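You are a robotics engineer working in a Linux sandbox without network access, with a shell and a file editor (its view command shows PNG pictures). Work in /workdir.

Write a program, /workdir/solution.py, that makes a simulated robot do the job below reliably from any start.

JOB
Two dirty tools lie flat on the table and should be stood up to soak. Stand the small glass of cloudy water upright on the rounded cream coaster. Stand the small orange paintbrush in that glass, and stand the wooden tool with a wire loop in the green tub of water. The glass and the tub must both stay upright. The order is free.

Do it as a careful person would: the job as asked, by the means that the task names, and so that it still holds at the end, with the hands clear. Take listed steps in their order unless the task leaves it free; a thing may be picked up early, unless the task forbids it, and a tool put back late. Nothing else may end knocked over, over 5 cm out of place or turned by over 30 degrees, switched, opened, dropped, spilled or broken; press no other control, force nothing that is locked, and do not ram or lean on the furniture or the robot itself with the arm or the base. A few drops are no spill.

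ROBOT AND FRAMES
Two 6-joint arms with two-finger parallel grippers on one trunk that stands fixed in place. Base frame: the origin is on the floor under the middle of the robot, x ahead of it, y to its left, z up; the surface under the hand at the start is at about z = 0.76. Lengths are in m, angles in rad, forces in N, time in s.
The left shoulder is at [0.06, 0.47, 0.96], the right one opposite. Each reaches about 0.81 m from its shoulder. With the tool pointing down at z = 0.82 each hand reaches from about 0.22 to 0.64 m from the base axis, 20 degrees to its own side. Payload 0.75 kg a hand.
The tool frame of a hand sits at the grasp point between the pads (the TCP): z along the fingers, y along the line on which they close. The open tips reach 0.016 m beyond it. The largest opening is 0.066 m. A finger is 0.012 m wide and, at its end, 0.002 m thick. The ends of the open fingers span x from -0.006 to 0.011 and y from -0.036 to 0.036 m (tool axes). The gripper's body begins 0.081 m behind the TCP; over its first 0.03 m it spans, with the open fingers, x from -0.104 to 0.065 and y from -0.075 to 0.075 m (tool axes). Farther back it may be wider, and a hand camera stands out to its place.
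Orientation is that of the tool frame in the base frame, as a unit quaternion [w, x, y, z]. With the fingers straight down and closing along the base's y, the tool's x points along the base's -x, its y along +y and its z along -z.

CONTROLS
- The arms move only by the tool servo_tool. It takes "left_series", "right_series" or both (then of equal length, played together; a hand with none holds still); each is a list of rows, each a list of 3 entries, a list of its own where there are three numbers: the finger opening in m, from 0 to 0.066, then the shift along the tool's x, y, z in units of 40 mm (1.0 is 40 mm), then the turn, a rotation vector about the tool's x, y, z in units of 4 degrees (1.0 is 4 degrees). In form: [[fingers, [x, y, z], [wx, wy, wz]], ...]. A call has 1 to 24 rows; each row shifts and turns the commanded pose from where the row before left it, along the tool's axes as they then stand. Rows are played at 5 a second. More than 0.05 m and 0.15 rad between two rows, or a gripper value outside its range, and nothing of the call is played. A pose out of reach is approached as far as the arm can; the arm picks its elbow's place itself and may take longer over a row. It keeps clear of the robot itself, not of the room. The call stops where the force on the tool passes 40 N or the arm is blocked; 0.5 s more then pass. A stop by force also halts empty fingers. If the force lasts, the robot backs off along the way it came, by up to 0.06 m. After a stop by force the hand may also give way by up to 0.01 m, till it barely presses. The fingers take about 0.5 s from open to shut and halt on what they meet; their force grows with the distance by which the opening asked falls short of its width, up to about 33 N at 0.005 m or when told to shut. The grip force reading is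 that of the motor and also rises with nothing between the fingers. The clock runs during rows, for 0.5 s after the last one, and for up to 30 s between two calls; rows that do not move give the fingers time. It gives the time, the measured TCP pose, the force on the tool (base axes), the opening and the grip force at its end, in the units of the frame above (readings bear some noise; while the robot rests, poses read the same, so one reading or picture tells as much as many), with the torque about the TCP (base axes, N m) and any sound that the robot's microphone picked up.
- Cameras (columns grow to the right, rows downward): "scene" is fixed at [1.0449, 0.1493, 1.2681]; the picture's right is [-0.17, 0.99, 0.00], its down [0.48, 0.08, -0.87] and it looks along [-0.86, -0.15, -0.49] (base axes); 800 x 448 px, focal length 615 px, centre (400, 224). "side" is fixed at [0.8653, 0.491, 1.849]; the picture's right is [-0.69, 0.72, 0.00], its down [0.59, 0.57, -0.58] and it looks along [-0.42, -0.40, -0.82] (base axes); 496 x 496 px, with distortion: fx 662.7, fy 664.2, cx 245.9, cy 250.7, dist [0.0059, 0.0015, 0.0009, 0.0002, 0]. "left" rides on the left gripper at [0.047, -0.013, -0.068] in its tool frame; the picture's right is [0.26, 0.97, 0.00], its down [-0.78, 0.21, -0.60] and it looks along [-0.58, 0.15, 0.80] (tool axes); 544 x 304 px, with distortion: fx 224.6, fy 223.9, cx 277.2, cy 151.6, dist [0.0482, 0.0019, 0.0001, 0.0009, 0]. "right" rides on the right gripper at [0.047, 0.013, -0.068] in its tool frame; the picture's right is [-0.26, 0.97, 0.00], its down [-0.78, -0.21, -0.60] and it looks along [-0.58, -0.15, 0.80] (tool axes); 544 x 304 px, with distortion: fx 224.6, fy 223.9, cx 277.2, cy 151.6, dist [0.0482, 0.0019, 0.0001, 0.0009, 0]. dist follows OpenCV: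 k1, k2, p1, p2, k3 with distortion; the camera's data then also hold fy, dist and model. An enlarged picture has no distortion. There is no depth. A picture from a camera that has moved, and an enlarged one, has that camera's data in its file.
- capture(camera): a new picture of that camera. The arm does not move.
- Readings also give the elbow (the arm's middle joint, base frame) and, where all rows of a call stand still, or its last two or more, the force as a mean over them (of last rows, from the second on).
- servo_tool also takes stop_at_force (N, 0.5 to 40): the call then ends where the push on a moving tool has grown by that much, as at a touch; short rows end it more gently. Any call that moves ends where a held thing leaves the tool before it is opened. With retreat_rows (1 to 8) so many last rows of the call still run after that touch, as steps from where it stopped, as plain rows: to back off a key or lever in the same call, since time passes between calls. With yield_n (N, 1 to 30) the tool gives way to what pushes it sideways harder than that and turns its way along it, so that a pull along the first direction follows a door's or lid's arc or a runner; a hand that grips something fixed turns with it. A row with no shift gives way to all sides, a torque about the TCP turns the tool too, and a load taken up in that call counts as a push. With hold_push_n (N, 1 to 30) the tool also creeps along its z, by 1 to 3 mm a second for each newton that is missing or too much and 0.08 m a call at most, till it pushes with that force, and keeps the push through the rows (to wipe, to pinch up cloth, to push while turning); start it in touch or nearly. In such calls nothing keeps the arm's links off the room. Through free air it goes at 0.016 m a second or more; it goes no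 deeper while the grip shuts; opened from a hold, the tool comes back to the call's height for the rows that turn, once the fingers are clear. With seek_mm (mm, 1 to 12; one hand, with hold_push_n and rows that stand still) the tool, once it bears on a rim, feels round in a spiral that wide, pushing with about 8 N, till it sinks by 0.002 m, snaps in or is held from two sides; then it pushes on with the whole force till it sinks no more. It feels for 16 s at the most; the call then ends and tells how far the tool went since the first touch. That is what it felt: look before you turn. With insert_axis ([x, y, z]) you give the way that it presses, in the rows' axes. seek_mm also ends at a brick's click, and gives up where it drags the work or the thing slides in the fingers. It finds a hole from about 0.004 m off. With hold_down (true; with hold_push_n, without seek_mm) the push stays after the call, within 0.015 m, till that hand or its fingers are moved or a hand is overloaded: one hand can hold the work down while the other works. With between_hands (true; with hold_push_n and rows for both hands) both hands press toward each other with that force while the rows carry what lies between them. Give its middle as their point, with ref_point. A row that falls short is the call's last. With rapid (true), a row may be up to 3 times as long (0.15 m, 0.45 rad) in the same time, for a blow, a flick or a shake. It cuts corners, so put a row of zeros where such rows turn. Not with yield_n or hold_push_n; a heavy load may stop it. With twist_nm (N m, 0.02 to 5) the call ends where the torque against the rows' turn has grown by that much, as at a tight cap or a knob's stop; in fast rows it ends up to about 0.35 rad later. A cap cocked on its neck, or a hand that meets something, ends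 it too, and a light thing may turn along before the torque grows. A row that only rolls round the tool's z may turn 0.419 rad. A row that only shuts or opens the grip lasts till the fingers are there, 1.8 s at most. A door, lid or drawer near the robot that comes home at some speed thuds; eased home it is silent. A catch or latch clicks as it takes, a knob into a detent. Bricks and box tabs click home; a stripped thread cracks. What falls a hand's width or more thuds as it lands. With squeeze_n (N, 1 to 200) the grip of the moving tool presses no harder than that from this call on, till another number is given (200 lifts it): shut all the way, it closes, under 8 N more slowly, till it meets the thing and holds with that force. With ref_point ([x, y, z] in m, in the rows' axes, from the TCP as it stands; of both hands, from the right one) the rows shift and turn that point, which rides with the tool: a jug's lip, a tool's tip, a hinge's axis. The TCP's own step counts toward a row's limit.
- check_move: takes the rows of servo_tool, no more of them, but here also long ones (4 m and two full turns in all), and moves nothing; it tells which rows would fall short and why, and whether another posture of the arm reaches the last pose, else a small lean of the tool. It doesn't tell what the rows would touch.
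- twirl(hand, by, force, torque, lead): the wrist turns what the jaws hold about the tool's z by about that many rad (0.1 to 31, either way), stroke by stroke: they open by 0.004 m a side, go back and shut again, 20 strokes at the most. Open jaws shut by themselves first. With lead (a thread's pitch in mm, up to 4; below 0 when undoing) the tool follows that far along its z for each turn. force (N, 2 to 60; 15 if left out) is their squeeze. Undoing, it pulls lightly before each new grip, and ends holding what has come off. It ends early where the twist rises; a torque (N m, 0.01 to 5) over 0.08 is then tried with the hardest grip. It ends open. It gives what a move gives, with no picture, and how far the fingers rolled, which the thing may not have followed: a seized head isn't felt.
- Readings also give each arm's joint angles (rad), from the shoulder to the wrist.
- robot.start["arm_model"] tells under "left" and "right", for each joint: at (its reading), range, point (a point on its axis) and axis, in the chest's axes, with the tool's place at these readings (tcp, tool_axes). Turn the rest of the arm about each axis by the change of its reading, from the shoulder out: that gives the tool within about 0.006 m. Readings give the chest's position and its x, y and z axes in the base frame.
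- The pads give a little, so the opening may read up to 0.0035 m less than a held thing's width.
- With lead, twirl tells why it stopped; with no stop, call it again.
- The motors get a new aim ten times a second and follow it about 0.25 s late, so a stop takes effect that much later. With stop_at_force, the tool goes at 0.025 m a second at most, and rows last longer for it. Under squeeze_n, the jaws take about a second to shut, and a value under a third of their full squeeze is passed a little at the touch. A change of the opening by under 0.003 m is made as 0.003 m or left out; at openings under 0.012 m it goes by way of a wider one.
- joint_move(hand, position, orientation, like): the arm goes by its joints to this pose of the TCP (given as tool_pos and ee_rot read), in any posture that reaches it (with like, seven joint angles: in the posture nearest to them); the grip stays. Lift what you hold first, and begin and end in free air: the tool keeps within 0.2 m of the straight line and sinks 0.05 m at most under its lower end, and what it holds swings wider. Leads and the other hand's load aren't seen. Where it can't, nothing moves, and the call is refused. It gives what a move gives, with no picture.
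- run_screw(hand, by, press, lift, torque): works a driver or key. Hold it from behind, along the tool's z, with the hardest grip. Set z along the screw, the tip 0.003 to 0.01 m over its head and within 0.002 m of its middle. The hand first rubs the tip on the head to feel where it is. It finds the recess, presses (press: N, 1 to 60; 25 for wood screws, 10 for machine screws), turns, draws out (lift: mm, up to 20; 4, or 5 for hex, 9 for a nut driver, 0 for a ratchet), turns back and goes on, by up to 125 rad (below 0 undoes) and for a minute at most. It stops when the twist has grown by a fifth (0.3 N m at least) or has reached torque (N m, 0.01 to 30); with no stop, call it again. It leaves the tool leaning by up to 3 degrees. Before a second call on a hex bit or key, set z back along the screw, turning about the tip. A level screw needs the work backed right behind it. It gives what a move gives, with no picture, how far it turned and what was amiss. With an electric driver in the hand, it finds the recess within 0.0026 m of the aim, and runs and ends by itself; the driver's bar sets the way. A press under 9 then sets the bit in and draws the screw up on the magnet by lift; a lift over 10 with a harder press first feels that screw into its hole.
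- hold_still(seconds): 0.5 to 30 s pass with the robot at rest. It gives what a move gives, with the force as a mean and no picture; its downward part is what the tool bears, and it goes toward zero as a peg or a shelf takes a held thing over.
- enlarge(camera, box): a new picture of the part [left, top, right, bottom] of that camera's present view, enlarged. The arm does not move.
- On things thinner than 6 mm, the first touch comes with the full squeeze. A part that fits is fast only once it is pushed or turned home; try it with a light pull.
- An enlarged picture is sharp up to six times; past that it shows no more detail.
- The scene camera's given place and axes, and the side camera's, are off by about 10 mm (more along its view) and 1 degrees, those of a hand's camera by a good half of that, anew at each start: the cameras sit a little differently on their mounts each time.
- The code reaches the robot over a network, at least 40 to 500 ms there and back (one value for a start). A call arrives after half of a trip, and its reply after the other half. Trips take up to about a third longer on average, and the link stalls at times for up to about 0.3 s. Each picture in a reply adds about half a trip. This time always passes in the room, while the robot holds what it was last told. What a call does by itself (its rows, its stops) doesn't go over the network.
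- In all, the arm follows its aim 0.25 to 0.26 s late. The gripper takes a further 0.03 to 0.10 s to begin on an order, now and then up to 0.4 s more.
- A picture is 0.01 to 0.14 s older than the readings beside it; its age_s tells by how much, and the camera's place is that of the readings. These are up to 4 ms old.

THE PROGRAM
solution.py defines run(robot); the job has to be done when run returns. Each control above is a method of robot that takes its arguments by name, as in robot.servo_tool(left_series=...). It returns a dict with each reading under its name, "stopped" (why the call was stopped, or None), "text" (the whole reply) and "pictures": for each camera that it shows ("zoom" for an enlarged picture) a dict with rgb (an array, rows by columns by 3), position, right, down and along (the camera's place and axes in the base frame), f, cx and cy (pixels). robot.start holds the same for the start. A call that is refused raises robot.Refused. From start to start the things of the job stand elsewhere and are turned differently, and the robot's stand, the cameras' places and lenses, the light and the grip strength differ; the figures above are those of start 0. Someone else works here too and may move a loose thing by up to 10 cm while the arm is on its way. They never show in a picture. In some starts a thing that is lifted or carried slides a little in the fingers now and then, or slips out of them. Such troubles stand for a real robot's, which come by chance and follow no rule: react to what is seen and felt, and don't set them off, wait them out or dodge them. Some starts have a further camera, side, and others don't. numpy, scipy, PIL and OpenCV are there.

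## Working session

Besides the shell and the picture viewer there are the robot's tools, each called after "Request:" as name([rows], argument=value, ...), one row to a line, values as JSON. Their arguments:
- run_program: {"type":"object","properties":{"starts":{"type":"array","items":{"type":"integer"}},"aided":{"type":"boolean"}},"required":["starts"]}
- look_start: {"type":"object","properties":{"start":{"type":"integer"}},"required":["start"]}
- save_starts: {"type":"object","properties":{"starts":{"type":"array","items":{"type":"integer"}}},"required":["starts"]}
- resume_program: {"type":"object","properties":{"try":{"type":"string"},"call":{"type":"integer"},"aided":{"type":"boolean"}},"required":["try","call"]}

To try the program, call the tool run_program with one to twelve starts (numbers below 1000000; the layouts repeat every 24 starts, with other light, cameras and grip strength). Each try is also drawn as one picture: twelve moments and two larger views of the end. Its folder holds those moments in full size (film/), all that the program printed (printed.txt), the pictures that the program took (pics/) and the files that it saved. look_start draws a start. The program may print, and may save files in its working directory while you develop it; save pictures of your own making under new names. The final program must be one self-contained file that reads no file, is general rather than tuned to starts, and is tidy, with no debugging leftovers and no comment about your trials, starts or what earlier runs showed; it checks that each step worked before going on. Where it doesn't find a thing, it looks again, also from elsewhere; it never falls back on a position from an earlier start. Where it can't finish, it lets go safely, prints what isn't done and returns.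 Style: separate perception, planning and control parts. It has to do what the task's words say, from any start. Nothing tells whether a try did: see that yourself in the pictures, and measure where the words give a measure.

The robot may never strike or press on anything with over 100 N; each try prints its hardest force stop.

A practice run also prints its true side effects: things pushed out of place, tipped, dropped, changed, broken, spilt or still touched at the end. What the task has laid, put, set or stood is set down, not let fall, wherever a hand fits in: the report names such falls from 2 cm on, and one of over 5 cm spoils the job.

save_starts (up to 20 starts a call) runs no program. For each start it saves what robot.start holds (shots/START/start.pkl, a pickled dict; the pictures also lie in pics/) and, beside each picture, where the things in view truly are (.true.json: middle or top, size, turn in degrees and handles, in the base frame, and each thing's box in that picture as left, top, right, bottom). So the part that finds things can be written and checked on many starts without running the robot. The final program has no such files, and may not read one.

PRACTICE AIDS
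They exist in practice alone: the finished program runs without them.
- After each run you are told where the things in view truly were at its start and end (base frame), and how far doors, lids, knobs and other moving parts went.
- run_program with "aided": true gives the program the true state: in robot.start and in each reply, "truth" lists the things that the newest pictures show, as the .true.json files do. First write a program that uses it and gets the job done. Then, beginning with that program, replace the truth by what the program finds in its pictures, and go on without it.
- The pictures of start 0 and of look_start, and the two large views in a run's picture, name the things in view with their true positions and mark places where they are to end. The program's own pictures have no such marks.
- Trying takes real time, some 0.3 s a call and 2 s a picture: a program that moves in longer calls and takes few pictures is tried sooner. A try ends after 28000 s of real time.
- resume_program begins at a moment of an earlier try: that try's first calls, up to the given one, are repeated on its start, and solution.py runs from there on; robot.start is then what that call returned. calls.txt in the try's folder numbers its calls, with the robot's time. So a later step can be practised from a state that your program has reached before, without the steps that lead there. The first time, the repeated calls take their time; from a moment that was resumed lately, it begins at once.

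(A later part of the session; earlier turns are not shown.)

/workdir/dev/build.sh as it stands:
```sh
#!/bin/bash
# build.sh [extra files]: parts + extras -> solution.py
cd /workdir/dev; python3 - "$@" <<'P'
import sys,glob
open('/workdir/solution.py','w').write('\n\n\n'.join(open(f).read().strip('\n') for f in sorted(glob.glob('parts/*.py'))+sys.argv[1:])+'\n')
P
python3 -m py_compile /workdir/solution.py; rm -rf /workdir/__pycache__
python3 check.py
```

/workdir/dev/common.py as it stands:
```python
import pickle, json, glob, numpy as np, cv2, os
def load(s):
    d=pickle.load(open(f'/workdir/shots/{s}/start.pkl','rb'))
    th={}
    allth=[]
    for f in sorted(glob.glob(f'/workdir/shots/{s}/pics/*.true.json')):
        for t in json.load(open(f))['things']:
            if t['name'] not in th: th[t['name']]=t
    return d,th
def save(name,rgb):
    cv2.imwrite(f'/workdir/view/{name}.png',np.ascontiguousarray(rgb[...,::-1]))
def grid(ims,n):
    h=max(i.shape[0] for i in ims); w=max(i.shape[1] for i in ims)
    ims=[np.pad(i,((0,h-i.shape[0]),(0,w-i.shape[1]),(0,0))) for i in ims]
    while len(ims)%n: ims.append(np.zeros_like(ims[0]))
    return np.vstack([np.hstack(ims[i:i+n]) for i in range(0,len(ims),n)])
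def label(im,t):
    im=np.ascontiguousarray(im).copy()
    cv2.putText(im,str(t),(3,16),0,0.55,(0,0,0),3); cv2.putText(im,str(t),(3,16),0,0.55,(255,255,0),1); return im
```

Request:
run_program(starts=[281,276,278], aided=true)

```text
start 281: the program ran to its end; ended at 815 s after 595 calls; force stops 0; side effects: none; picture: runs/048_start281/film.png
truly, at the start (base frame, m): small glass middle [0.622, -0.121, 0.785], turned -141.0 degrees; round clay coaster middle [0.329, -0.055, 0.764], turned -112.0 degrees; small paintbrush middle [0.517, -0.132, 0.762], turned -115.0 degrees; wire loop tool middle [0.514, -0.261, 0.766], turned -86.0 degrees; clay reclaim tub middle [0.557, 0.116, 0.793], turned 65.0 degrees; clear plastic film middle [0.388, 0.101, 0.773], its own corners [[0.304, 0.171, 0.76], [0.291, 0.051, 0.76], [0.472, 0.031, 0.76], [0.486, 0.148, 0.76]], 99% lying open; clear parts tray middle [0.386, 0.095, 0.769], turned -90.0 degrees; instruction leaflet middle [0.377, 0.089, 0.76], its own corners [[0.288, 0.147, 0.76], [0.308, 0.009, 0.76], [0.466, 0.032, 0.76], [0.446, 0.17, 0.76]], 100% lying open; used paper towel middle [0.344, 0.297, 0.765], its own corners [[0.296, 0.328, 0.763], [0.341, 0.24, 0.765], [0.392, 0.266, 0.763], [0.347, 0.354, 0.764]], 100% lying open; used paper towel middle [0.334, 0.321, 0.77], its own corners [[0.289, 0.383, 0.769], [0.352, 0.245, 0.768], [0.379, 0.259, 0.771], [0.316, 0.397, 0.771]], 90% lying open; lid middle [0.672, 0.109, 0.88], turned -96.0 degrees; clay mould tube middle [0.521, 0.295, 0.784], turned -90.0 degrees; wheel speed dial middle [0.412, 0.381, 0.799], turned to 0.0 degrees (shut 0.0, open 180.0); vase shaping guide middle [0.366, 0.367, 0.767], turned -90.0 degrees
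truly, at the end (base frame, m): small glass middle [0.33, -0.053, 0.793], turned -141.0 degrees; round clay coaster middle [0.329, -0.055, 0.764], turned -112.0 degrees; small paintbrush middle [0.326, -0.043, 0.81], turned -60.0 degrees; wire loop tool middle [0.561, 0.097, 0.815], turned 105.0 degrees; clay reclaim tub middle [0.557, 0.118, 0.793], turned 65.0 degrees; wheel head middle [0.408, 0.446, 0.841], turned -90.0 degrees; splash pan middle [0.408, 0.446, 0.827], turned -79.0 degrees; wheel speed dial middle [0.412, 0.381, 0.799], turned to 0.0 degrees (shut 0.0, open 180.0); mini pottery wheel middle [0.408, 0.446, 0.796], turned -79.0 degrees; cardboard box middle [0.426, 0.386, 0.801], turned -71.0 degrees; vase shaping guide middle [0.366, 0.367, 0.767], turned -90.0 degrees; used paper towel middle [0.334, 0.321, 0.77], its own corners [[0.289, 0.383, 0.769], [0.352, 0.245, 0.768], [0.379, 0.259, 0.771], [0.316, 0.397, 0.771]], 90% lying open; bowl shaping guide middle [0.381, 0.382, 0.767], turned -90.0 degrees; clay comb middle [0.34, 0.444, 0.764], turned -90.0 degrees; smeared foil scrap middle [0.291, 0.429, 0.764], its own corners [[0.269, 0.457, 0.763], [0.275, 0.397, 0.763], [0.313, 0.401, 0.763], [0.307, 0.461, 0.763]], 100% lying open; used paper towel middle [0.344, 0.297, 0.765], its own corners [[0.296, 0.328, 0.763], [0.341, 0.24, 0.765], [0.392, 0.266, 0.763], [0.347, 0.354, 0.764]], 100% lying open
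truly, parts that move: wheel speed dial turns from 0 (shut) to 180 (open) degrees: 0 at the start, 0 to 0 on the way, 0 at the end; wheel spindle turns from 0 (shut) to 360 (open) degrees: -0 at the start, -0 to -0 on the way, -0 at the end
Trying again: the glass cannot be taken as planned where it now is.
Trying again: the glass cannot be taken as planned where it now is.
Trying again: the paintbrush cannot be taken as planned where it now is.
Trying again: the paintbrush cannot be taken as planned where it now is.
Trying again: the wire loop tool cannot be taken as planned where it now is.
Trying again: the wire loop tool cannot be taken as planned where it now is.

start 276: the program ran to its end; ended at 955 s after 655 calls; force stops 1, the hardest at 40 N; side effects: none; picture: runs/048_start276/film.png
truly, at the start (base frame, m): small glass middle [0.587, -0.118, 0.785], turned -62.0 degrees; round clay coaster middle [0.418, 0.069, 0.764], turned 150.0 degrees; small paintbrush middle [0.46, -0.045, 0.762], turned -81.0 degrees; wire loop tool middle [0.311, -0.036, 0.766], turned -163.0 degrees; clay reclaim tub middle [0.638, 0.101, 0.793], turned 91.0 degrees; clear plastic film middle [0.388, 0.201, 0.773], its own corners [[0.304, 0.271, 0.76], [0.291, 0.151, 0.76], [0.472, 0.131, 0.76], [0.486, 0.248, 0.76]], 99% lying open; clear parts tray middle [0.386, 0.195, 0.769], turned -90.0 degrees; instruction leaflet middle [0.377, 0.189, 0.76], its own corners [[0.288, 0.247, 0.76], [0.308, 0.109, 0.76], [0.466, 0.132, 0.76], [0.446, 0.27, 0.76]], 100% lying open; used paper towel middle [0.344, 0.397, 0.765], its own corners [[0.296, 0.427, 0.763], [0.342, 0.34, 0.765], [0.392, 0.366, 0.763], [0.347, 0.454, 0.764]], 100% lying open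; used paper towel middle [0.335, 0.421, 0.77], its own corners [[0.29, 0.483, 0.769], [0.352, 0.345, 0.768], [0.379, 0.359, 0.771], [0.317, 0.497, 0.771]], 90% lying open; lid middle [0.672, 0.209, 0.88], turned -96.0 degrees
truly, at the end (base frame, m): small glass middle [0.423, 0.07, 0.793], turned -58.0 degrees; round clay coaster middle [0.418, 0.069, 0.764], turned 150.0 degrees; small paintbrush middle [0.432, 0.073, 0.81], turned -164.0 degrees; wire loop tool middle [0.66, 0.098, 0.815], turned 168.0 degrees; clay reclaim tub middle [0.638, 0.101, 0.793], turned 91.0 degrees; wheel head middle [0.408, 0.546, 0.841], turned -90.0 degrees; wheel speed dial middle [0.412, 0.481, 0.799], turned to 0.0 degrees (shut 0.0, open 180.0); used paper towel middle [0.335, 0.421, 0.77], its own corners [[0.29, 0.483, 0.769], [0.352, 0.345, 0.768], [0.379, 0.359, 0.771], [0.317, 0.497, 0.771]], 90% lying open; splash pan middle [0.408, 0.546, 0.827], turned -79.0 degrees; used paper towel middle [0.344, 0.397, 0.765], its own corners [[0.296, 0.427, 0.763], [0.342, 0.34, 0.765], [0.392, 0.366, 0.763], [0.347, 0.454, 0.764]], 100% lying open; cardboard box middle [0.426, 0.486, 0.801], turned -71.0 degrees; vase shaping guide middle [0.366, 0.467, 0.767], turned -90.0 degrees; bowl shaping guide middle [0.381, 0.481, 0.767], turned -90.0 degrees; mini pottery wheel middle [0.408, 0.546, 0.796], turned -79.0 degrees; smeared foil scrap middle [0.291, 0.529, 0.764], its own corners [[0.269, 0.557, 0.763], [0.275, 0.497, 0.763], [0.313, 0.501, 0.763], [0.307, 0.561, 0.763]], 100% lying open; clay comb middle [0.34, 0.544, 0.764], turned -90.0 degrees
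truly, parts that move: wheel speed dial turns from 0 (shut) to 180 (open) degrees: 0 at the start, 0 to 0 on the way, 0 at the end; wheel spindle turns from 0 (shut) to 360 (open) degrees: -0 at the start, -0 to -0 on the way, -0 at the end; tea light carton lid turns from 0 (shut) to 170 (open) degrees: -0 at the start, -0 to -0 on the way, -0 at the end
Trying again: the glass cannot be taken as planned where it now is.
Trying again: the glass cannot be taken as planned where it now is.
Trying again: the paintbrush cannot be taken as planned where it now is.
Trying again: the wire loop tool cannot be taken as planned where it now is.
Trying again: the wire loop tool cannot be taken as planned where it now is.
Trying again: the paintbrush cannot be taken as planned where it now is.
Trying again: the left arm stopped: stopped in row 5 (left hand): the force on the tool passed its limit at 40 N (the readings are from after the stop); the commanded pose is now the measured one.
Trying again: the left arm stopped: stopped in row 10 (left hand): the held thing left the tool; the commanded pose is now the measured one.

start 278: the program ran to its end; ended at 612 s after 585 calls; force stops 0; side effects: none; picture: runs/048_start278/film.png
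truly, at the start (base frame, m): small glass middle [0.544, -0.002, 0.785], turned -2.0 degrees; round clay coaster middle [0.308, 0.146, 0.764], turned 154.0 degrees; small paintbrush middle [0.526, -0.121, 0.762], turned 34.0 degrees; wire loop tool middle [0.291, -0.072, 0.766], turned 155.0 degrees; clay reclaim tub middle [0.482, 0.166, 0.793], turned -24.0 degrees; clear plastic film middle [0.338, 0.301, 0.773], its own corners [[0.254, 0.371, 0.76], [0.241, 0.251, 0.76], [0.422, 0.231, 0.76], [0.436, 0.348, 0.76]], 99% lying open; clear parts tray middle [0.336, 0.295, 0.769], turned -90.0 degrees; instruction leaflet middle [0.327, 0.289, 0.76], its own corners [[0.238, 0.347, 0.76], [0.258, 0.209, 0.76], [0.416, 0.232, 0.76], [0.396, 0.37, 0.76]], 100% lying open; lid middle [0.622, 0.309, 0.88], turned -96.0 degrees; vitamin bottle middle [0.622, 0.309, 0.823], turned -96.0 degrees; used paper towel middle [0.294, 0.497, 0.765], its own corners [[0.246, 0.528, 0.763], [0.291, 0.44, 0.765], [0.342, 0.466, 0.763], [0.297, 0.554, 0.764]], 100% lying open
truly, at the end (base frame, m): small glass middle [0.309, 0.144, 0.793], turned 13.0 degrees; round clay coaster middle [0.308, 0.146, 0.764], turned 154.0 degrees; small paintbrush middle [0.317, 0.151, 0.81], turned -148.0 degrees; wire loop tool middle [0.488, 0.15, 0.813], turned 101.0 degrees; clay reclaim tub middle [0.48, 0.168, 0.793], turned -23.0 degrees; clear plastic film middle [0.338, 0.301, 0.773], its own corners [[0.254, 0.371, 0.76], [0.241, 0.251, 0.76], [0.422, 0.231, 0.76], [0.436, 0.348, 0.76]], 99% lying open; clear parts tray middle [0.336, 0.295, 0.769], turned -90.0 degrees; instruction leaflet middle [0.327, 0.289, 0.76], its own corners [[0.238, 0.347, 0.76], [0.258, 0.209, 0.76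], [0.416, 0.232, 0.76], [0.396, 0.37, 0.76]], 100% lying open; used paper towel middle [0.294, 0.497, 0.765], its own corners [[0.246, 0.528, 0.763], [0.291, 0.44, 0.765], [0.342, 0.466, 0.763], [0.297, 0.554, 0.764]], 100% lying open; used paper towel middle [0.284, 0.521, 0.77], its own corners [[0.239, 0.583, 0.769], [0.302, 0.445, 0.768], [0.329, 0.459, 0.771], [0.266, 0.597, 0.771]], 90% lying open; wheel speed dial middle [0.362, 0.581, 0.799], turned to 0.0 degrees (shut 0.0, open 180.0); lid middle [0.622, 0.309, 0.88], turned -96.0 degrees; cardboard box middle [0.376, 0.586, 0.801], turned -71.0 degrees; wheel head middle [0.358, 0.646, 0.841], turned -90.0 degrees; vase shaping guide middle [0.316, 0.567, 0.767], turned -90.0 degrees; splash pan middle [0.358, 0.646, 0.827], turned -79.0 degrees
truly, parts that move: wheel speed dial turns from 0 (shut) to 180 (open) degrees: 0 at the start, 0 to 0 on the way, 0 at the end; tea light carton lid turns from 0 (shut) to 170 (open) degrees: -0 at the start, -0 to -0 on the way, -0 at the end
Trying again: the glass cannot be taken as planned where it now is.
Trying again: the glass cannot be taken as planned where it now is.
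Trying again: the paintbrush cannot be taken as planned where it now is.
Trying again: the wire loop tool cannot be taken as planned where it now is.
Trying again: the paintbrush cannot be taken as planned where it now is.
Trying again: the wire loop tool cannot be taken as planned where it now is.
```

```bash
cd /workdir/runs/048_start276; grep -n -B22 -A14 "STOPPED.*40 N" notes.txt | cut -c1-200
```

```text
58-[309 449s] LET_GO <run_path>.Setback: the wire loop tool cannot be taken as planned where it now is
59-[319 467s] L42 near tub nv 4 cert 1.77 shift [ 0.7 -0.6  0. ] err [-7.   3.3  0. ] 0.00
60-[323 467s] L43 near coast nv 4 cert 1.21 shift [ 0.1 -0.   0. ] err [-5.7  1.8  0. ] 0.00
61-[327 467s] L44 near glass nv 4 cert 2.09 shift [ 0. -0.  0.] err [-6.4  1.5  0. ] 0.00
62-[331 467s] L45 near wire  nv 4 cert 1.97 shift [-0.6 -0.2  0. ] err [-3.4  0.8  0. ] 2.78
63-[335 467s] L46 near paint nv 4 cert 1.73 shift [ 0.4 -1.9  0. ] err [-5.6  1.8  0. ] 0.72
64-[335 467s] MOVE paint right  cost 2.51 (0.450 -0.017 0.777 100 8) grip 0.070
65-[342 498s] L47 near paint nv 4 cert 1.72 shift [ 0.6 -0.1  0. ] err [-4.9  1.7  0. ] 1.92
66-[342 498s] LET_GO <run_path>.Setback: the paintbrush cannot be taken as planned where it now is
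67-[351 514s] L48 near tub nv 4 cert 1.79 shift [-0.3 -0.8  0. ] err [-7.4  2.5  0. ] 0.00
68-[355 514s] L49 near coast nv 4 cert 1.22 shift [ 1.3 -2.   0. ] err [-4.4 -0.2  0. ] 0.00
69-[359 514s] L50 near glass nv 4 cert 2.06 shift [-0.1  0.1  0. ] err [-6.6  1.7  0. ] 0.00
70-[363 514s] L51 near wire  nv 4 cert 2.01 shift [-0.2 -0.1  0. ] err [-3.6  0.7  0. ] 2.72
71-[367 514s] L52 near paint nv 4 cert 1.74 shift [-1.1  0.8  0. ] err [-6.   2.5  0. ] 1.03
72-[367 514s] MOVE wire  left  cost 2.46 (0.349 -0.020 0.777 -143 8) grip 0.116
73-[374 545s] L53 near wire  nv 4 cert 2.12 shift [1.6 0.3 0. ] err [-2.1  1.   0. ] 2.36
74-[380 552s] L54 near wire  nv 4 cert 2.01 shift [1.1 0.  0. ] err [-0.9  1.   0. ] 3.21
75-[385 561s] touched [-0.1  0.7 -1.7] fz 4.90
76-[386 564s] gripped w 10.60 fz 4.80
77-[392 568s] L55 hand wire  nv 4 cert 3.34 shift [-3.5  0.9  2.2] 1.95 err [-4.2  1.5  0.4] 1.72
78-[401 582s] L56 hand wire  nv 4 cert 3.25 shift [-2.4 -1.5  2.3] 1.16 err [-7.4  5.   0.9] 1.14
79-[401 582s] L57 near tub nv 4 cert 1.73 shift [0.1 0.9 0. ] err [-7.2  3.4  0. ] 0.00
80:[402 588s] STOPPED stopped in row 5 (left hand): the force on the tool passed its limit at 40 N (the readings are from after the stop); the commanded pose is now the measured one
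81-[402 588s] LET_GO <run_path>.Setback: the left arm stopped: stopped in row 5 (left hand): the force on the tool passed its limit at 40 N (the readings are from after the stop); the commanded pose i
82-[410 603s] L58 hand wire  nv 4 cert 3.41 shift [ 2.8  0.7 -1.3] 1.48 err [-7.3  4.8  0.4] 1.28
83-[411 608s] lower (0.529 0.198 0.777 -89 10) lean 90.00
84-[417 616s] touched [ 0.6  1.1 -1.4] fz 5.50
85-[417 616s] lowered True off [ 0.6  1.1 -1.4] fz 5.50
86-[427 631s] L59 near tub nv 4 cert 1.79 shift [-0.1 -1.   0. ] err [-7.3  2.4  0. ] 0.00
87-[431 631s] L60 near coast nv 4 cert 1.24 shift [ 0.2 -0.1  0. ] err [-4.2 -0.3  0. ] 0.00
88-[435 631s] L61 near glass nv 4 cert 2.10 shift [ 0.1 -0.1  0. ] err [-6.5  1.6  0. ] 0.00
89-[439 631s] L62 near wire  nv 4 cert 1.69 shift [-1.4 -0.3  1.5] err [-7.9  4.8  0. ] 0.85
90-[443 631s] L63 near paint nv 4 cert 1.68 shift [0.3 0.6 0. ] err [-5.8  3.1  0. ] 1.01
91-[443 631s] MOVE wire  left  cost 1.44 (0.529 0.195 0.777 -90 8) grip 0.116
92-[449 659s] L64 near wire  nv 4 cert 1.50 shift [0.7 0.5 0. ] err [-7.2  5.3  0. ] 0.33
93-[455 666s] L65 near wire  nv 4 cert 1.49 shift [ 1.1 -2.7  0. ] err [-6.1  2.6  0. ] 1.35
94-[462 677s] touched [-0.4 -0.5 -0.5] fz 5.80
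```

```bash
cd /workdir/dev; cat > u1.py <<'P'
import pickle,sys,numpy as np
from lib import *
d=pickle.load(open('/workdir/runs/048_start276/data.pkl','rb'))
for n,name,k,r in d['events']:
    if 392<=n<=404:
        rows=k.get('left_series',[])
        print(n,name,len(rows),'t',r['time'],'pos',r['left_tool_pos'],'F',r['left_ft_force'],'T',r['left_torque'],'q',r['left_joint angles'],'w',r['left_gripper_width'],r['stopped'])
        if n in (402,403): 
            for row in rows: print('    ',np.round(np.array(row[1])*40,1),np.round(np.array(row[2])*4,1))
            print(r['text'][:600])
for n,t,x in d['trace']:
    if 398<=n<=404 and x['name'] in('wire loop tool','clay reclaim tub'): print(n,t,x['name'],x['centre'],x['foot_top_z'],x['tilt'],x['yaw'])
P
python3 u1.py 2>&1 | cut -c1-330
```

```text
393 servo_tool 20 t 576.0 pos [0.3985, -0.0089, 0.9788] F [0.4, -1.0, -7.1] T [0.21, 0.17, 0.07] q [1.011, 0.597, 0.0, 1.009, -0.173, 1.19, -2.627] w 0.0106 None
394 servo_tool 20 t 580.9 pos [0.6787, 0.0799, 0.9723] F [-29.4, 20.1, -3.1] T [-0.02, -0.06, 0.02] q [0.632, 0.942, 0.0, 0.62, -0.403, 0.712, -2.628] w 0.0106 None
395 servo_tool 1 t 582.2 pos [0.6784, 0.0801, 0.9611] F [22.7, -18.4, 1.9] T [0.07, 0.27, 0.12] q [0.632, 0.951, 0.0, 0.632, -0.401, 0.707, -2.628] w 0.0106 None
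402 servo_tool 6 t 588.3 pos [0.6766, 0.079, 0.9575] F [-4.9, 2.0, -1.5] T [-0.01, -0.14, -0.05] q [0.635, 0.942, 0.0, 0.663, -0.426, 0.681, -2.595] w 0.0106 stopped in row 5 (left hand): the force on the tool passed its limit at 40 N (the readings are from after the stop); the commanded pose is now the measured one
     [ 0.2  0.1 -1.7] [-0.1  0.2 -0.1]
     [ 2.5  2.6 -2.6] [-0.   0.6 -0. ]
     [ 3.6  0.6 -2.7] [ 0.1  0.7 -0.1]
     [ 3.6  0.6 -2.7] [ 0.1  0.7 -0.1]
     [ 2.9  0.5 -2.1] [ 0.1  0.6 -0.1]
     [ 1.5  0.3 -1. ] [ 0.1  0.3 -0. ]
time: 588.3
left_tool_pos: [0.6766, 0.079, 0.9575]
left_ee_rot: [0.069, 0.885, -0.134, 0.441]
left_ft_force: [-4.9, 2.0, -1.5]
left_torque: [-0.01, -0.14, -0.05]
left_gripper_width: 0.0106
left_finger_force: 26.1
left_joint angles: [0.635, 0.942, 0.0, 0.663, -0.426, 0.681, -2.595]
left_elbow: [0.283, 0.3049, 1.088]
right_tool_pos: [0.3281, -0.3823, 1.0759]
right_ee_rot: [0.259, -0.571, 0.765, 0.148]
right_ft_force: [1.9, -0.6, 3.0]
right_torque: [0.07, 0.21, 0.12]
right_gripper_width: 0.0657
right_finger_force: 0.1
right_joint angles: [-0.073, -0.449, 0.0, 2.072, 0.583, 1.337, -1.442]
right_el
403 servo_tool 8 t 590.9 pos [0.6772, 0.0791, 0.9829] F [-16.4, 11.7, -2.1] T [0.0, -0.14, -0.04] q [0.635, 0.958, 0.0, 0.546, -0.377, 0.784, -2.662] w 0.0106 None
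     [ 3.9  0.3 -2.5] [-0.   0.1 -0. ]
     [ 3.  -0.1 -2.2] [ 0.  0. -0.]
     [ 3.8 -0.1 -2.8] [ 0.  0. -0.]
     [ 3.8 -0.1 -2.8] [ 0.  0. -0.]
     [ 3.8 -0.1 -2.8] [ 0.  0. -0.]
     [-6.9 -0.1  5.5] [ 0.2 -1.   0.3]
     [ 3.  -0.1 -2.3] [ 0.  0. -0.]
     [ 1.5 -0.  -1.1] [ 0.  0. -0.]
time: 590.9
left_tool_pos: [0.6772, 0.0791, 0.9829]
left_ee_rot: [0.067, 0.886, -0.135, 0.438]
left_ft_force: [-16.4, 11.7, -2.1]
left_torque: [0.0, -0.14, -0.04]
left_gripper_width: 0.0106
left_finger_force: 25.9
left_joint angles: [0.635, 0.958, 0.0, 0.546, -0.377, 0.784, -2.662]
left_elbow: [0.2848, 0.3039, 1.0839]
right_tool_pos: [0.3281, -0.3823, 1.0758]
right_ee_rot: [0.259, -0.571, 0.765, 0.148]
right_ft_force: [1.2, -1.3, 1.0]
right_torque: [0.05, 0.21, 0.08]
right_gripper_width: 0.0657
right_finger_force: 0.0
right_joint angles: [-0.073, -0.449, 0.0, 2.073, 0.583, 1.337, -1.442]
right
404 servo_tool 20 t 596.9 pos [0.5346, 0.2289, 0.9318] F [0.8, -1.2, 3.7] T [-0.08, -0.29, -0.11] q [0.527, 0.552, 0.0, 1.21, -0.159, 1.237, -2.203] w 0.0106 None
398 582.2 wire loop tool [0.671, 0.093, 0.902] [0.835, 0.969] 65 164.0
398 582.2 clay reclaim tub [0.638, 0.101, 0.793] [0.76, 0.825] 0 91.0
399 582.2 wire loop tool [0.671, 0.093, 0.902] [0.835, 0.969] 65 164.0
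399 582.2 clay reclaim tub [0.638, 0.101, 0.793] [0.76, 0.825] 0 91.0
400 582.2 wire loop tool [0.671, 0.093, 0.902] [0.835, 0.97] 65 164.0
400 582.2 clay reclaim tub [0.638, 0.101, 0.793] [0.76, 0.825] 0 91.0
401 582.2 wire loop tool [0.671, 0.093, 0.902] [0.835, 0.97] 65 164.0
401 582.2 clay reclaim tub [0.638, 0.101, 0.793] [0.76, 0.825] 0 91.0
402 588.3 wire loop tool [0.671, 0.091, 0.9] [0.833, 0.968] 66 165.0
402 588.3 clay reclaim tub [0.638, 0.101, 0.793] [0.76, 0.825] 0 91.0
403 590.9 wire loop tool [0.67, 0.091, 0.926] [0.858, 0.993] 65 164.0
403 590.9 clay reclaim tub [0.638, 0.101, 0.793] [0.76, 0.825] 0 91.0
404 596.9 wire loop tool [0.496, 0.219, 0.901] [0.867, 0.935] 34 -158.0
404 596.9 clay reclaim tub [0.638, 0.101, 0.793] [0.76, 0.825] 0 91.0
```

```bash
cd /workdir/dev; grep -n "class Kinematics" -A95 parts/15_bodies.py
```

```text
(no output)
```

```bash
cd /workdir/dev; grep -n "^class \|^def " parts/15_bodies.py parts/20_pictures.py parts/10_geometry.py; grep -h -A100 "^class Kinematics" parts/*.py
```

```text
parts/15_bodies.py:6:class Kind:
parts/15_bodies.py:29:class Thing:
parts/15_bodies.py:76:def box_distance(*beyond):
parts/15_bodies.py:93:def part_points(part, spacing):
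parts/15_bodies.py:103:def finger_points(opening, spacing):
parts/15_bodies.py:109:def body_points(spacing):
parts/20_pictures.py:9:def blur(image, sigma):
parts/20_pictures.py:13:def local_mean(image, weight, sigma):
parts/20_pictures.py:20:def told_pose(data):
parts/20_pictures.py:26:def zoom_boxes(lens, points, detail):
parts/20_pictures.py:45:def lens_matrix(f, cx, cy):
parts/20_pictures.py:49:def stitch(tiles):
parts/20_pictures.py:71:class View:
parts/20_pictures.py:125:def match_speckle(pattern, seen, reference, known, sheet, reach, most=40):
parts/20_pictures.py:154:def summit(before, at, after):
parts/20_pictures.py:159:class Calibration:
parts/10_geometry.py:5:def rigid(rotation, position):
parts/10_geometry.py:12:def carry(pose, points):
parts/10_geometry.py:17:def nudged(pose, change):
parts/10_geometry.py:23:def pose_change(old, new):
parts/10_geometry.py:29:def unit(vectors):
parts/10_geometry.py:33:def heading(angle):
parts/10_geometry.py:38:def leaning(azimuth, lean):
parts/10_geometry.py:43:def wrap(angle):
parts/10_geometry.py:47:def ring(radius, height, count):
parts/10_geometry.py:51:def lattice(*axes):
parts/10_geometry.py:56:def padded(points, margin):
parts/10_geometry.py:61:class Sheet:
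parts/10_geometry.py:85:def about(axis, angles):
parts/10_geometry.py:96:def stance_axes(stance):
parts/10_geometry.py:104:class Kinematics:
class Kinematics:
    """One arm: a turret, a shoulder, an elbow and a spherical wrist."""

    REAL_JOINTS = [0, 1, 3, 4, 5, 6]

    def __init__(self, model, chest):
        points, angles = np.array(model["point"]), model["at"]
        self.sense = np.sign(model["axis"][0][2])
        self.shoulder = points[1] + np.round(chest, 3)
        upper = points[3] - points[1]
        self.upper = np.linalg.norm(upper)
        self.crook = np.arctan2(upper @ heading(self.sense * angles[0]), upper[2]) - angles[1]
        self.fore = np.linalg.norm(points[5] - points[3])
        self.hand = np.linalg.norm(model["tcp"] - points[5])
        self.limits = np.array(model["range"])[self.REAL_JOINTS]
        # One posture throughout: the elbow bent and up, the wrist never straight or flipped.
        self.limits[2, 0], self.limits[3], self.limits[4, 0] = self.crook + 0.28, (-1.9, 1.9), 0.2

    def chain(self, joints):
        """The elbow, the wrist and the tool's axes for joint angles."""
        turret, lift, bend, roll, pitch, twist = np.moveaxis(np.asarray(joints), -1, 0)
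        plane = about(2, self.sense * turret)
        elbow = self.shoulder + self.upper * (plane @ about(1, lift + self.crook))[..., 2]
        forearm = plane @ about(1, lift + bend)
        axes = forearm @ about(2, self.sense * roll) @ about(1, pitch) @ about(2, self.sense * twist)
        return elbow, elbow + self.fore * forearm[..., 2], axes

    def pose(self, joints):
        _, wrist, axes = self.chain(joints)
        return rigid(axes, wrist + self.hand * axes[:, 2])

    def joints(self, stances):
        """The joint angles for stances, and by how much they stay inside their limits."""
        stances = np.asarray(stances, float)
        axes = stance_axes(stances)
        x, y, z = np.moveaxis(stances[..., :3] - self.hand * axes[..., 2] - self.shoulder, -1, 0)
        cosine = (x * x + y * y + z * z - self.upper ** 2 - self.fore ** 2) / (2 * self.upper * self.fore)
        bend = np.arccos(np.clip(cosine, -1, 1))
        lift = (np.arctan2(np.hypot(x, y), z)
                - np.arctan2(self.fore * np.sin(bend), self.upper + self.fore * np.cos(bend)))
        turret = np.arctan2(y, x)
        rest = np.swapaxes(about(2, turret) @ about(1, lift + bend), -1, -2) @ axes
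        joints = np.stack([self.sense * turret, lift - self.crook, bend + self.crook,
                           self.sense * np.arctan2(rest[..., 1, 2], rest[..., 0, 2]),
                           np.arccos(np.clip(rest[..., 2, 2], -1, 1)),
                           self.sense * np.arctan2(rest[..., 2, 1], -rest[..., 2, 0])], -1)
        return joints, np.minimum(joints - self.limits[:, 0], self.limits[:, 1] - joints).min(-1)

    def bearing(self, points):
        """The azimuth of points as seen from the shoulder."""
        offset = np.asarray(points)[..., :2] - self.shoulder[:2]
        return np.arctan2(offset[..., 1], offset[..., 0])

    def unwound(self, stances):
        """Stances with their azimuth within half a turn of the arm's own direction,
        so that going evenly from one to another never overwinds the wrist."""
        stances = np.array(stances, float)
        bearing = self.bearing(stances)
        stances[..., 3] = bearing + wrap(stances[..., 3] - bearing)
        return stances
```

```bash
cd /workdir/dev; cat > u2.py <<'P'
import pickle,glob,numpy as np
from lib import *
rows=[]
for f in sorted(glob.glob('/workdir/runs/*/data.pkl')):
    try: d=pickle.load(open(f,'rb'))
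    except Exception as e: continue
    if 'events' not in d: continue
    best=(0,0); low=9
    for e in d['events']:
        r=e[-1]
        for s in('left','right'):
            if s+'_ft_force' in r:
                F=np.linalg.norm(r[s+'_ft_force']); q=r[s+'_joint angles'][3]
                rows.append((q,F)); low=min(low,q)
                if F>best[0]: best=(F,q)
    print(f.split('/')[3],'maxF %.0f at q %.2f; lowest q %.2f'%(*best,low)) if best[0]>28 else None
rows=np.array(rows)
for a,b in zip([0,.55,.6,.65,.7,.75,.8,.9,1.0],[.55,.6,.65,.7,.75,.8,.9,1.0,3]):
    m=(rows[:,0]>=a)&(rows[:,0]<b)
    if m.any(): print(a,b,m.sum(),np.percentile(rows[m,1],[50,90,100]).round(0))
P
ls ../runs/*/data.pkl | wc -l; python3 u2.py; grep -l "force on the tool" ../runs/*/printed.txt
```

```text
101
008_start3 maxF 30 at q 0.96; lowest q 0.78
009_start1 maxF 33 at q 0.96; lowest q 0.81
009_start2 maxF 30 at q 0.95; lowest q 0.81
009_start4 maxF 31 at q 0.95; lowest q 0.81
009_start5 maxF 28 at q 0.95; lowest q 0.81
009_start6 maxF 33 at q 0.95; lowest q 0.82
010_start0 maxF 28 at q 0.96; lowest q 0.82
010_start1 maxF 34 at q 0.75; lowest q 0.50
010_start2 maxF 35 at q 0.72; lowest q 0.58
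010_start4 maxF 34 at q 0.87; lowest q 0.82
012_start12 maxF 37 at q 0.59; lowest q 0.58
012_start13 maxF 31 at q 0.96; lowest q 0.80
012_start20 maxF 34 at q 0.79; lowest q 0.76
012_start5 maxF 34 at q 0.79; lowest q 0.70
012_start7 maxF 32 at q 0.84; lowest q 0.78
012_start8 maxF 32 at q 0.61; lowest q 0.26
014_start10 maxF 33 at q 0.78; lowest q 0.75
014_start11 maxF 35 at q 0.70; lowest q 0.64
014_start14 maxF 30 at q 0.82; lowest q 0.81
014_start9 maxF 36 at q 0.75; lowest q 0.40
015_start15 maxF 31 at q 1.00; lowest q 0.80
015_start16 maxF 39 at q 0.61; lowest q 0.58
015_start17 maxF 36 at q 0.81; lowest q 0.79
015_start18 maxF 35 at q 0.82; lowest q 0.80
015_start19 maxF 31 at q 0.96; lowest q 0.76
015_start21 maxF 31 at q 0.96; lowest q 0.76
015_start22 maxF 37 at q 0.66; lowest q 0.63
015_start23 maxF 31 at q 0.95; lowest q 0.64
016_start120 maxF 29 at q 0.96; lowest q 0.79
016_start121 maxF 33 at q 0.81; lowest q 0.72
016_start122 maxF 33 at q 0.83; lowest q 0.80
016_start123 maxF 32 at q 0.78; lowest q 0.68
016_start124 maxF 29 at q 0.95; lowest q 0.81
016_start125 maxF 31 at q 0.88; lowest q 0.81
016_start126 maxF 32 at q 0.96; lowest q 0.81
016_start127 maxF 29 at q 0.96; lowest q 0.83
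016_start128 maxF 35 at q 0.66; lowest q 0.64
016_start129 maxF 29 at q 0.96; lowest q 0.69
018_start125 maxF 31 at q 0.95; lowest q 0.82
018_start129 maxF 29 at q 0.96; lowest q 0.67
018_start130 maxF 29 at q 0.95; lowest q 0.80
018_start131 maxF 37 at q 0.63; lowest q 0.58
018_start132 maxF 35 at q 0.84; lowest q 0.82
018_start133 maxF 30 at q 0.83; lowest q 0.82
018_start134 maxF 32 at q 0.81; lowest q 0.63
018_start15 maxF 31 at q 1.00; lowest q 0.80
019_start133 maxF 33 at q 0.75; lowest q 0.74
019_start134 maxF 31 at q 0.96; lowest q 0.83
019_start135 maxF 32 at q 0.89; lowest q 0.81
019_start136 maxF 32 at q 0.83; lowest q 0.58
020_start137 maxF 36 at q 0.83; lowest q 0.74
020_start138 maxF 34 at q 0.85; lowest q 0.81
020_start139 maxF 31 at q 1.02; lowest q 0.77
020_start140 maxF 32 at q 0.96; lowest q 0.77
020_start141 maxF 31 at q 0.96; lowest q 0.82
020_start142 maxF 32 at q 0.61; lowest q 0.59
020_start143 maxF 31 at q 0.69; lowest q 0.68
020_start145 maxF 35 at q 0.72; lowest q 0.72
020_start146 maxF 31 at q 0.83; lowest q 0.78
021_start147 maxF 37 at q 0.81; lowest q 0.76
021_start148 maxF 32 at q 0.84; lowest q 0.81
021_start149 maxF 34 at q 0.79; lowest q 0.78
021_start150 maxF 32 at q 0.95; lowest q 0.82
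021_start151 maxF 32 at q 0.89; lowest q 0.82
021_start152 maxF 31 at q 0.96; lowest q 0.64
021_start153 maxF 30 at q 0.96; lowest q 0.64
021_start155 maxF 32 at q 0.95; lowest q 0.61
021_start156 maxF 34 at q 0.99; lowest q 0.81
022_start157 maxF 32 at q 0.95; lowest q 0.82
022_start158 maxF 30 at q 0.83; lowest q 0.79
022_start159 maxF 34 at q 0.76; lowest q 0.74
022_start160 maxF 31 at q 0.97; lowest q 0.56
022_start161 maxF 36 at q 0.82; lowest q 0.78
022_start162 maxF 35 at q 0.87; lowest q 0.81
022_start163 maxF 30 at q 0.82; lowest q 0.77
022_start164 maxF 33 at q 0.94; lowest q 0.77
022_start165 maxF 31 at q 0.92; lowest q 0.81
022_start166 maxF 32 at q 0.81; lowest q 0.63
026_start246 maxF 32 at q 0.77; lowest q 0.77
027_start246 maxF 32 at q 0.78; lowest q 0.78
028_start167 maxF 32 at q 0.94; lowest q 0.79
028_start168 maxF 28 at q 0.96; lowest q 0.80
028_start169 maxF 34 at q 0.74; lowest q 0.71
028_start170 maxF 31 at q 0.95; lowest q 0.81
028_start171 maxF 36 at q 0.81; lowest q 0.55
028_start241 maxF 35 at q 0.72; lowest q 0.70
028_start245 maxF 32 at q 0.90; lowest q 0.79
028_start246 maxF 32 at q 0.96; lowest q 0.81
033_start272 maxF 39 at q 0.74; lowest q 0.66
039_start129 maxF 29 at q 0.95; lowest q 0.70
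039_start132 maxF 35 at q 0.86; lowest q 0.78
039_start161 maxF 32 at q 0.96; lowest q 0.83
039_start272 maxF 35 at q 0.79; lowest q 0.51
046_start281 maxF 34 at q 0.83; lowest q 0.79
047_start281 maxF 37 at q 0.77; lowest q 0.77
048_start276 maxF 39 at q 0.69; lowest q 0.55
048_start278 maxF 31 at q 0.80; lowest q 0.80
048_start281 maxF 34 at q 0.93; lowest q 0.81
0 0.55 9 [23. 32. 34.]
0.55 0.6 16 [26. 35. 37.]
0.6 0.65 50 [20. 32. 39.]
0.65 0.7 72 [21. 31. 39.]
0.7 0.75 135 [19. 31. 39.]
0.75 0.8 233 [18. 31. 37.]
0.8 0.9 1164 [20. 30. 37.]
0.9 1.0 1737 [18. 29. 34.]
1.0 3 28200 [ 3. 17. 32.]
../runs/010_start0/printed.txt
../runs/012_start7/printed.txt
../runs/016_start125/printed.txt
../runs/016_start129/printed.txt
../runs/048_start276/printed.txt
```

```bash
cd /workdir/dev; ./build.sh; md5sum ../solution.py; cp ../solution.py final_candidate2.py.txt; diff final_candidate.py.txt ../solution.py; awk 'length>120' ../solution.py | wc -l
```

```text
35049c941255c5eba689d53c96f11f14  ../solution.py
1130c1130
<     def _best(self, side, hold, stances, costs, like):
---
>     def _best(self, side, hold, stances, costs, like=None):
1137c1137,1138
<     def pick(self, side, hold, like=None):
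---
>     def pick(self, side, hold, misses=()):
>         """The easiest visit that takes a thing in this hold, unlike those that came to nothing."""
1140c1141,1151
<         return self._best(side, hold, stances, costs + drawbacks, like)
---
>         for miss in misses:
>             costs += 2 * (miss.side == side) * ramp(effort(miss.stances[1], stances[:, 1]), 0.06, 0.02)
>         return self._best(side, hold, stances, costs + drawbacks)
> 
>     def same_pick(self, visit):
>         """A pick already begun, aimed at where the thing is now. None if it is not possible there."""
>         side, hold = visit.side, visit.hold
>         placings, _ = placings_for_pick(self.things[hold.kind], hold)
>         stances, costs = self._visits(side, hold, placings, lift_for(hold.kind))
>         alike = np.isfinite(costs) & (effort(visit.stances[1], stances[:, 1]) < 0.015)
>         return self._best(side, hold, stances[alike], costs[alike]) if alike.any() else None
1193c1204
<     def transfer(self, kind):
---
>     def transfer(self, kind, misses):
1199c1210
<                 visit = self.pick(side, hold)
---
>                 visit = self.pick(side, hold, misses)
1478a1490
>         self.misses = {kind: [] for kind in GOALS}      # the picks that left a thing where it still is
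1494a1507,1508
>         kind = visit.hold.kind
>         before = self.scene.things[kind]
1502a1517
>         self.misses[kind] = self.misses[kind] + [visit] if self.scene.things[kind].is_like(before) else []
1601c1616
<             visit, relayed = self.planner().transfer(kind)
---
>             visit, relayed = self.planner().transfer(kind, self.misses[kind])
1655,1656c1670
<         again = self.planner().pick(visit.side, visit.hold, visit)
<         if kind in self.scene.lost or np.isinf(again.cost) or effort(visit.stances[1], again.stances[1]) > 0.015:
---
>         if kind in self.scene.lost:
1657a1672,1674
>         again = self.planner().same_pick(visit)
>         if not again:
>             raise Setback(f"the {kind.name} cannot be taken as planned where it now is")
0
```

Request:
run_program(starts=[282,283,284,285,286,287,288,289,290,291,292,293])

```text
start 282: the program ran to its end; ended at 500 s after 426 calls; force stops 0; side effects: none; picture: runs/049_start282/film.png
truly, at the start (base frame, m): small glass middle [0.406, 0.049, 0.785], turned -42.0 degrees; round clay coaster middle [0.303, 0.032, 0.764], turned 85.0 degrees; small paintbrush middle [0.525, 0.023, 0.762], turned -151.0 degrees; wire loop tool middle [0.279, -0.045, 0.766], turned 169.0 degrees; clay reclaim tub middle [0.502, 0.168, 0.793], turned 132.0 degrees; clear plastic film middle [0.338, 0.251, 0.773], its own corners [[0.254, 0.321, 0.76], [0.241, 0.201, 0.76], [0.422, 0.181, 0.76], [0.436, 0.298, 0.76]], 99% lying open; clear parts tray middle [0.336, 0.245, 0.769], turned -90.0 degrees; instruction leaflet middle [0.327, 0.239, 0.76], its own corners [[0.238, 0.297, 0.76], [0.258, 0.159, 0.76], [0.416, 0.182, 0.76], [0.396, 0.32, 0.76]], 100%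 lying open; lid middle [0.622, 0.259, 0.88], turned -96.0 degrees; vitamin bottle middle [0.622, 0.259, 0.823], turned -96.0 degrees; clay mould tube middle [0.471, 0.445, 0.784], turned -90.0 degrees; used paper towel middle [0.294, 0.447, 0.765], its own corners [[0.246, 0.477, 0.763], [0.292, 0.39, 0.765], [0.342, 0.416, 0.763], [0.297, 0.504, 0.764]], 100% lying open; used paper towel middle [0.285, 0.471, 0.77], its own corners [[0.24, 0.533, 0.769], [0.302, 0.395, 0.768], [0.329, 0.409, 0.771], [0.267, 0.547, 0.771]], 90% lying open; wheel speed dial middle [0.362, 0.531, 0.799], turned to 0.0 degrees (shut 0.0, open 180.0); torn foil strip middle [0.544, 0.512, 0.832], turned -90.0 degrees; clay press middle [0.488, 0.471, 0.788], turned -71.0 degrees
truly, at the end (base frame, m): small glass middle [0.304, 0.029, 0.793], turned -43.0 degrees; round clay coaster middle [0.303, 0.032, 0.764], turned 85.0 degrees; small paintbrush middle [0.451, 0.12, 0.762], turned -98.0 degrees; wire loop tool middle [0.514, 0.183, 0.813], turned -135.0 degrees; clay reclaim tub middle [0.502, 0.168, 0.793], turned 132.0 degrees; wheel head middle [0.358, 0.596, 0.841], turned -90.0 degrees; wheel speed dial middle [0.362, 0.531, 0.799], turned to 0.0 degrees (shut 0.0, open 180.0); used paper towel middle [0.294, 0.447, 0.765], its own corners [[0.246, 0.477, 0.763], [0.292, 0.39, 0.765], [0.342, 0.416, 0.763], [0.297, 0.504, 0.764]], 100% lying open; used paper towel middle [0.285, 0.471, 0.77], its own corners [[0.24, 0.533, 0.769], [0.302, 0.395, 0.768], [0.329, 0.409, 0.771], [0.267, 0.547, 0.771]], 90% lying open; cardboard box middle [0.376, 0.536, 0.801], turned -71.0 degrees; splash pan middle [0.358, 0.596, 0.827], turned -79.0 degrees; clay mould tube middle [0.471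, 0.445, 0.784], turned -90.0 degrees; clear plastic film middle [0.338, 0.251, 0.773], its own corners [[0.254, 0.321, 0.76], [0.241, 0.201, 0.76], [0.422, 0.181, 0.76], [0.436, 0.298, 0.76]], 99% lying open; vase shaping guide middle [0.316, 0.517, 0.767], turned -90.0 degrees; bowl shaping guide middle [0.331, 0.531, 0.767], turned -90.0 degrees; clear parts tray middle [0.336, 0.245, 0.769], turned -90.0 degrees
truly, parts that move: wheel speed dial turns from 0 (shut) to 180 (open) degrees: 0 at the start, 0 to 0 on the way, 0 at the end; wheel spindle turns from 0 (shut) to 360 (open) degrees: -0 at the start, -0 to -0 on the way, -0 at the end
Trying again: the paintbrush cannot be taken as planned where it now is.
Trying again: the left arm stopped: stopped in row 2 (left hand): the held thing left the tool; the commanded pose is now the measured one.
Not done: the paintbrush was not seen standing on or in the glass.

start 283: the program ran to its end; ended at 324 s after 342 calls; force stops 0; side effects: none; picture: runs/049_start283/film.png
truly, at the start (base frame, m): small glass middle [0.443, 0.037, 0.785], turned 108.0 degrees; round clay coaster middle [0.34, 0.073, 0.764], turned 72.0 degrees; small paintbrush middle [0.498, -0.111, 0.762], turned 35.0 degrees; wire loop tool middle [0.366, -0.127, 0.766], turned -68.0 degrees; clay reclaim tub middle [0.551, 0.129, 0.793], turned 128.0 degrees; clear plastic film middle [0.338, 0.251, 0.773], its own corners [[0.254, 0.321, 0.76], [0.241, 0.201, 0.76], [0.422, 0.181, 0.76], [0.436, 0.298, 0.76]], 99% lying open; clear parts tray middle [0.336, 0.245, 0.769], turned -90.0 degrees; instruction leaflet middle [0.327, 0.239, 0.76], its own corners [[0.238, 0.297, 0.76], [0.258, 0.159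, 0.76], [0.416, 0.182, 0.76], [0.396, 0.32, 0.76]], 100% lying open; lid middle [0.622, 0.259, 0.88], turned -96.0 degrees; vitamin bottle middle [0.622, 0.259, 0.823], turned -96.0 degrees; used paper towel middle [0.294, 0.447, 0.765], its own corners [[0.246, 0.477, 0.763], [0.292, 0.39, 0.765], [0.342, 0.416, 0.763], [0.297, 0.504, 0.764]], 100% lying open; clay mould tube middle [0.471, 0.445, 0.784], turned -90.0 degrees; used paper towel middle [0.285, 0.471, 0.77], its own corners [[0.24, 0.533, 0.769], [0.302, 0.395, 0.768], [0.329, 0.409, 0.771], [0.267, 0.547, 0.771]], 90% lying open
truly, at the end (base frame, m): small glass middle [0.342, 0.069, 0.793], turned 109.0 degrees; round clay coaster middle [0.34, 0.073, 0.764], turned 72.0 degrees; small paintbrush middle [0.339, 0.079, 0.81], turned -74.0 degrees; wire loop tool middle [0.569, 0.137, 0.813], turned -155.0 degrees; clay reclaim tub middle [0.551, 0.129, 0.793], turned 128.0 degrees; wheel speed dial middle [0.362, 0.531, 0.799], turned to 0.0 degrees (shut 0.0, open 180.0); wheel head middle [0.358, 0.596, 0.841], turned -90.0 degrees; used paper towel middle [0.294, 0.447, 0.765], its own corners [[0.246, 0.477, 0.763], [0.292, 0.39, 0.765], [0.342, 0.416, 0.763], [0.297, 0.504, 0.764]], 100% lying open; used paper towel middle [0.285, 0.471, 0.77], its own corners [[0.24, 0.533, 0.769], [0.302, 0.395, 0.768], [0.329, 0.409, 0.771], [0.267, 0.547, 0.771]], 90% lying open; cardboard box middle [0.376, 0.536, 0.801], turned -71.0 degrees; clear plastic film middle [0.338, 0.251, 0.773], its own corners [[0.254, 0.321, 0.76], [0.241, 0.201, 0.76], [0.422, 0.181, 0.76], [0.436, 0.298, 0.76]], 99% lying open; clay mould tube middle [0.471, 0.445, 0.784], turned -90.0 degrees; splash pan middle [0.358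, 0.596, 0.827], turned -79.0 degrees; vase shaping guide middle [0.316, 0.517, 0.767], turned -90.0 degrees; clear parts tray middle [0.336, 0.245, 0.769], turned -90.0 degrees; bowl shaping guide middle [0.331, 0.531, 0.767], turned -90.0 degrees
truly, parts that move: wheel speed dial turns from 0 (shut) to 180 (open) degrees: 0 at the start, 0 to 0 on the way, 0 at the end

start 284: the program ran to its end; ended at 460 s after 389 calls; force stops 0; side effects: none; picture: runs/049_start284/film.png
truly, at the start (base frame, m): small glass middle [0.35, 0.091, 0.785], turned -22.0 degrees; round clay coaster middle [0.249, 0.062, 0.764], turned 42.0 degrees; small paintbrush middle [0.533, -0.068, 0.762], turned 179.0 degrees; wire loop tool middle [0.405, -0.107, 0.766], turned -19.0 degrees; clay reclaim tub middle [0.493, 0.085, 0.793], turned 166.0 degrees; clear plastic film middle [0.338, 0.301, 0.773], its own corners [[0.254, 0.371, 0.76], [0.241, 0.251, 0.76], [0.422, 0.231, 0.76], [0.436, 0.348, 0.76]], 99% lying open; clear parts tray middle [0.336, 0.295, 0.769], turned -90.0 degrees; instruction leaflet middle [0.327, 0.289, 0.76], its own corners [[0.238, 0.347, 0.76], [0.258, 0.209, 0.76], [0.416, 0.232, 0.76], [0.396, 0.37, 0.76]], 100% lying open; lid middle [0.622, 0.309, 0.88], turned -96.0 degrees; vitamin bottle middle [0.622, 0.309, 0.823], turned -96.0 degrees; clay mould tube middle [0.471, 0.495, 0.784], turned -90.0 degrees; used paper towel middle [0.294, 0.497, 0.765], its own corners [[0.246, 0.528, 0.763], [0.291, 0.44, 0.765], [0.342, 0.466, 0.763], [0.297, 0.554, 0.764]], 100% lying open; sticky note pad middle [0.701, 0.31, 0.784], turned -95.0 degrees; used paper towel middle [0.284, 0.521, 0.77], its own corners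 [[0.239, 0.583, 0.769], [0.302, 0.445, 0.768], [0.329, 0.459, 0.771], [0.266, 0.597, 0.771]], 90% lying open; clay press middle [0.488, 0.521, 0.788], turned -71.0 degrees; cable tag middle [0.661, 0.406, 0.76], turned -168.0 degrees
truly, at the end (base frame, m): small glass middle [0.247, 0.059, 0.793], turned -23.0 degrees; round clay coaster middle [0.249, 0.062, 0.764], turned 42.0 degrees; small paintbrush middle [0.237, 0.056, 0.81], turned 13.0 degrees; wire loop tool middle [0.499, 0.067, 0.813], turned 108.0 degrees; clay reclaim tub middle [0.493, 0.085, 0.793], turned 165.0 degrees; clear plastic film middle [0.338, 0.301, 0.773], its own corners [[0.254, 0.371, 0.76], [0.241, 0.251, 0.76], [0.422, 0.231, 0.76], [0.436, 0.348, 0.76]], 99% lying open; clear parts tray middle [0.336, 0.295, 0.769], turned -90.0 degrees; instruction leaflet middle [0.327, 0.289, 0.76], its own corners [[0.238, 0.347, 0.76], [0.258, 0.209, 0.76], [0.416, 0.232, 0.76], [0.396, 0.37, 0.76]], 100% lying open; used paper towel middle [0.294, 0.497, 0.765], its own corners [[0.246, 0.528, 0.763], [0.291, 0.44, 0.765], [0.342, 0.466, 0.763], [0.297, 0.554, 0.764]], 100% lying open; used paper towel middle [0.284, 0.521, 0.77], its own corners [[0.239, 0.583, 0.769], [0.302, 0.445, 0.768], [0.329, 0.459, 0.771], [0.266, 0.597, 0.771]], 90% lying open; wheel speed dial middle [0.362, 0.581, 0.799], turned to 0.0 degrees (shut 0.0, open 180.0); clay mould tube middle [0.471, 0.495, 0.784], turned -90.0 degrees; cardboard box middle [0.376, 0.586, 0.801], turned -71.0 degrees; lid middle [0.622, 0.309, 0.88], turned -96.0 degrees; vase shaping guide middle [0.316, 0.567, 0.767], turned -90.0 degrees; splash pan middle [0.358, 0.646, 0.827], turned -79.0 degrees
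truly, parts that move: wheel speed dial turns from 0 (shut) to 180 (open) degrees: 0 at the start, 0 to 0 on the way, 0 at the end; tea light carton lid turns from 0 (shut) to 170 (open) degrees: -0 at the start, -0 to -0 on the way, -0 at the end

start 285: the program ran to its end; ended at 1114 s after 1089 calls; force stops 0; side effects: brush is still touched; brush was dropped, not set down; picture: runs/049_start285/film.png
truly, at the start (base frame, m): small glass middle [0.567, -0.096, 0.785], turned -133.0 degrees; round clay coaster middle [0.306, 0.066, 0.764], turned 93.0 degrees; small paintbrush middle [0.436, -0.059, 0.762], turned 50.0 degrees; wire loop tool middle [0.338, -0.174, 0.766], turned 129.0 degrees; clay reclaim tub middle [0.552, 0.15, 0.793], turned 120.0 degrees; clear plastic film middle [0.388, 0.201, 0.773], its own corners [[0.304, 0.271, 0.76], [0.291, 0.151, 0.76], [0.472, 0.131, 0.76], [0.486, 0.248, 0.76]], 99% lying open; clear parts tray middle [0.386, 0.195, 0.769], turned -90.0 degrees; instruction leaflet middle [0.377, 0.189, 0.76], its own corners [[0.288, 0.247, 0.76], [0.308, 0.109, 0.76], [0.466, 0.132, 0.76], [0.446, 0.27, 0.76]], 100% lying open; lid middle [0.672, 0.209, 0.88], turned -96.0 degrees; used paper towel middle [0.344, 0.397, 0.765], its own corners [[0.296, 0.427, 0.763], [0.342, 0.34, 0.765], [0.392, 0.366, 0.763], [0.347, 0.454, 0.764]], 100% lying open; vitamin bottle middle [0.672, 0.209, 0.823], turned -96.0 degrees; used paper towel middle [0.335, 0.421, 0.77], its own corners [[0.29, 0.483, 0.769], [0.352, 0.345, 0.768], [0.379, 0.359, 0.771], [0.317, 0.497, 0.771]], 90% lying open
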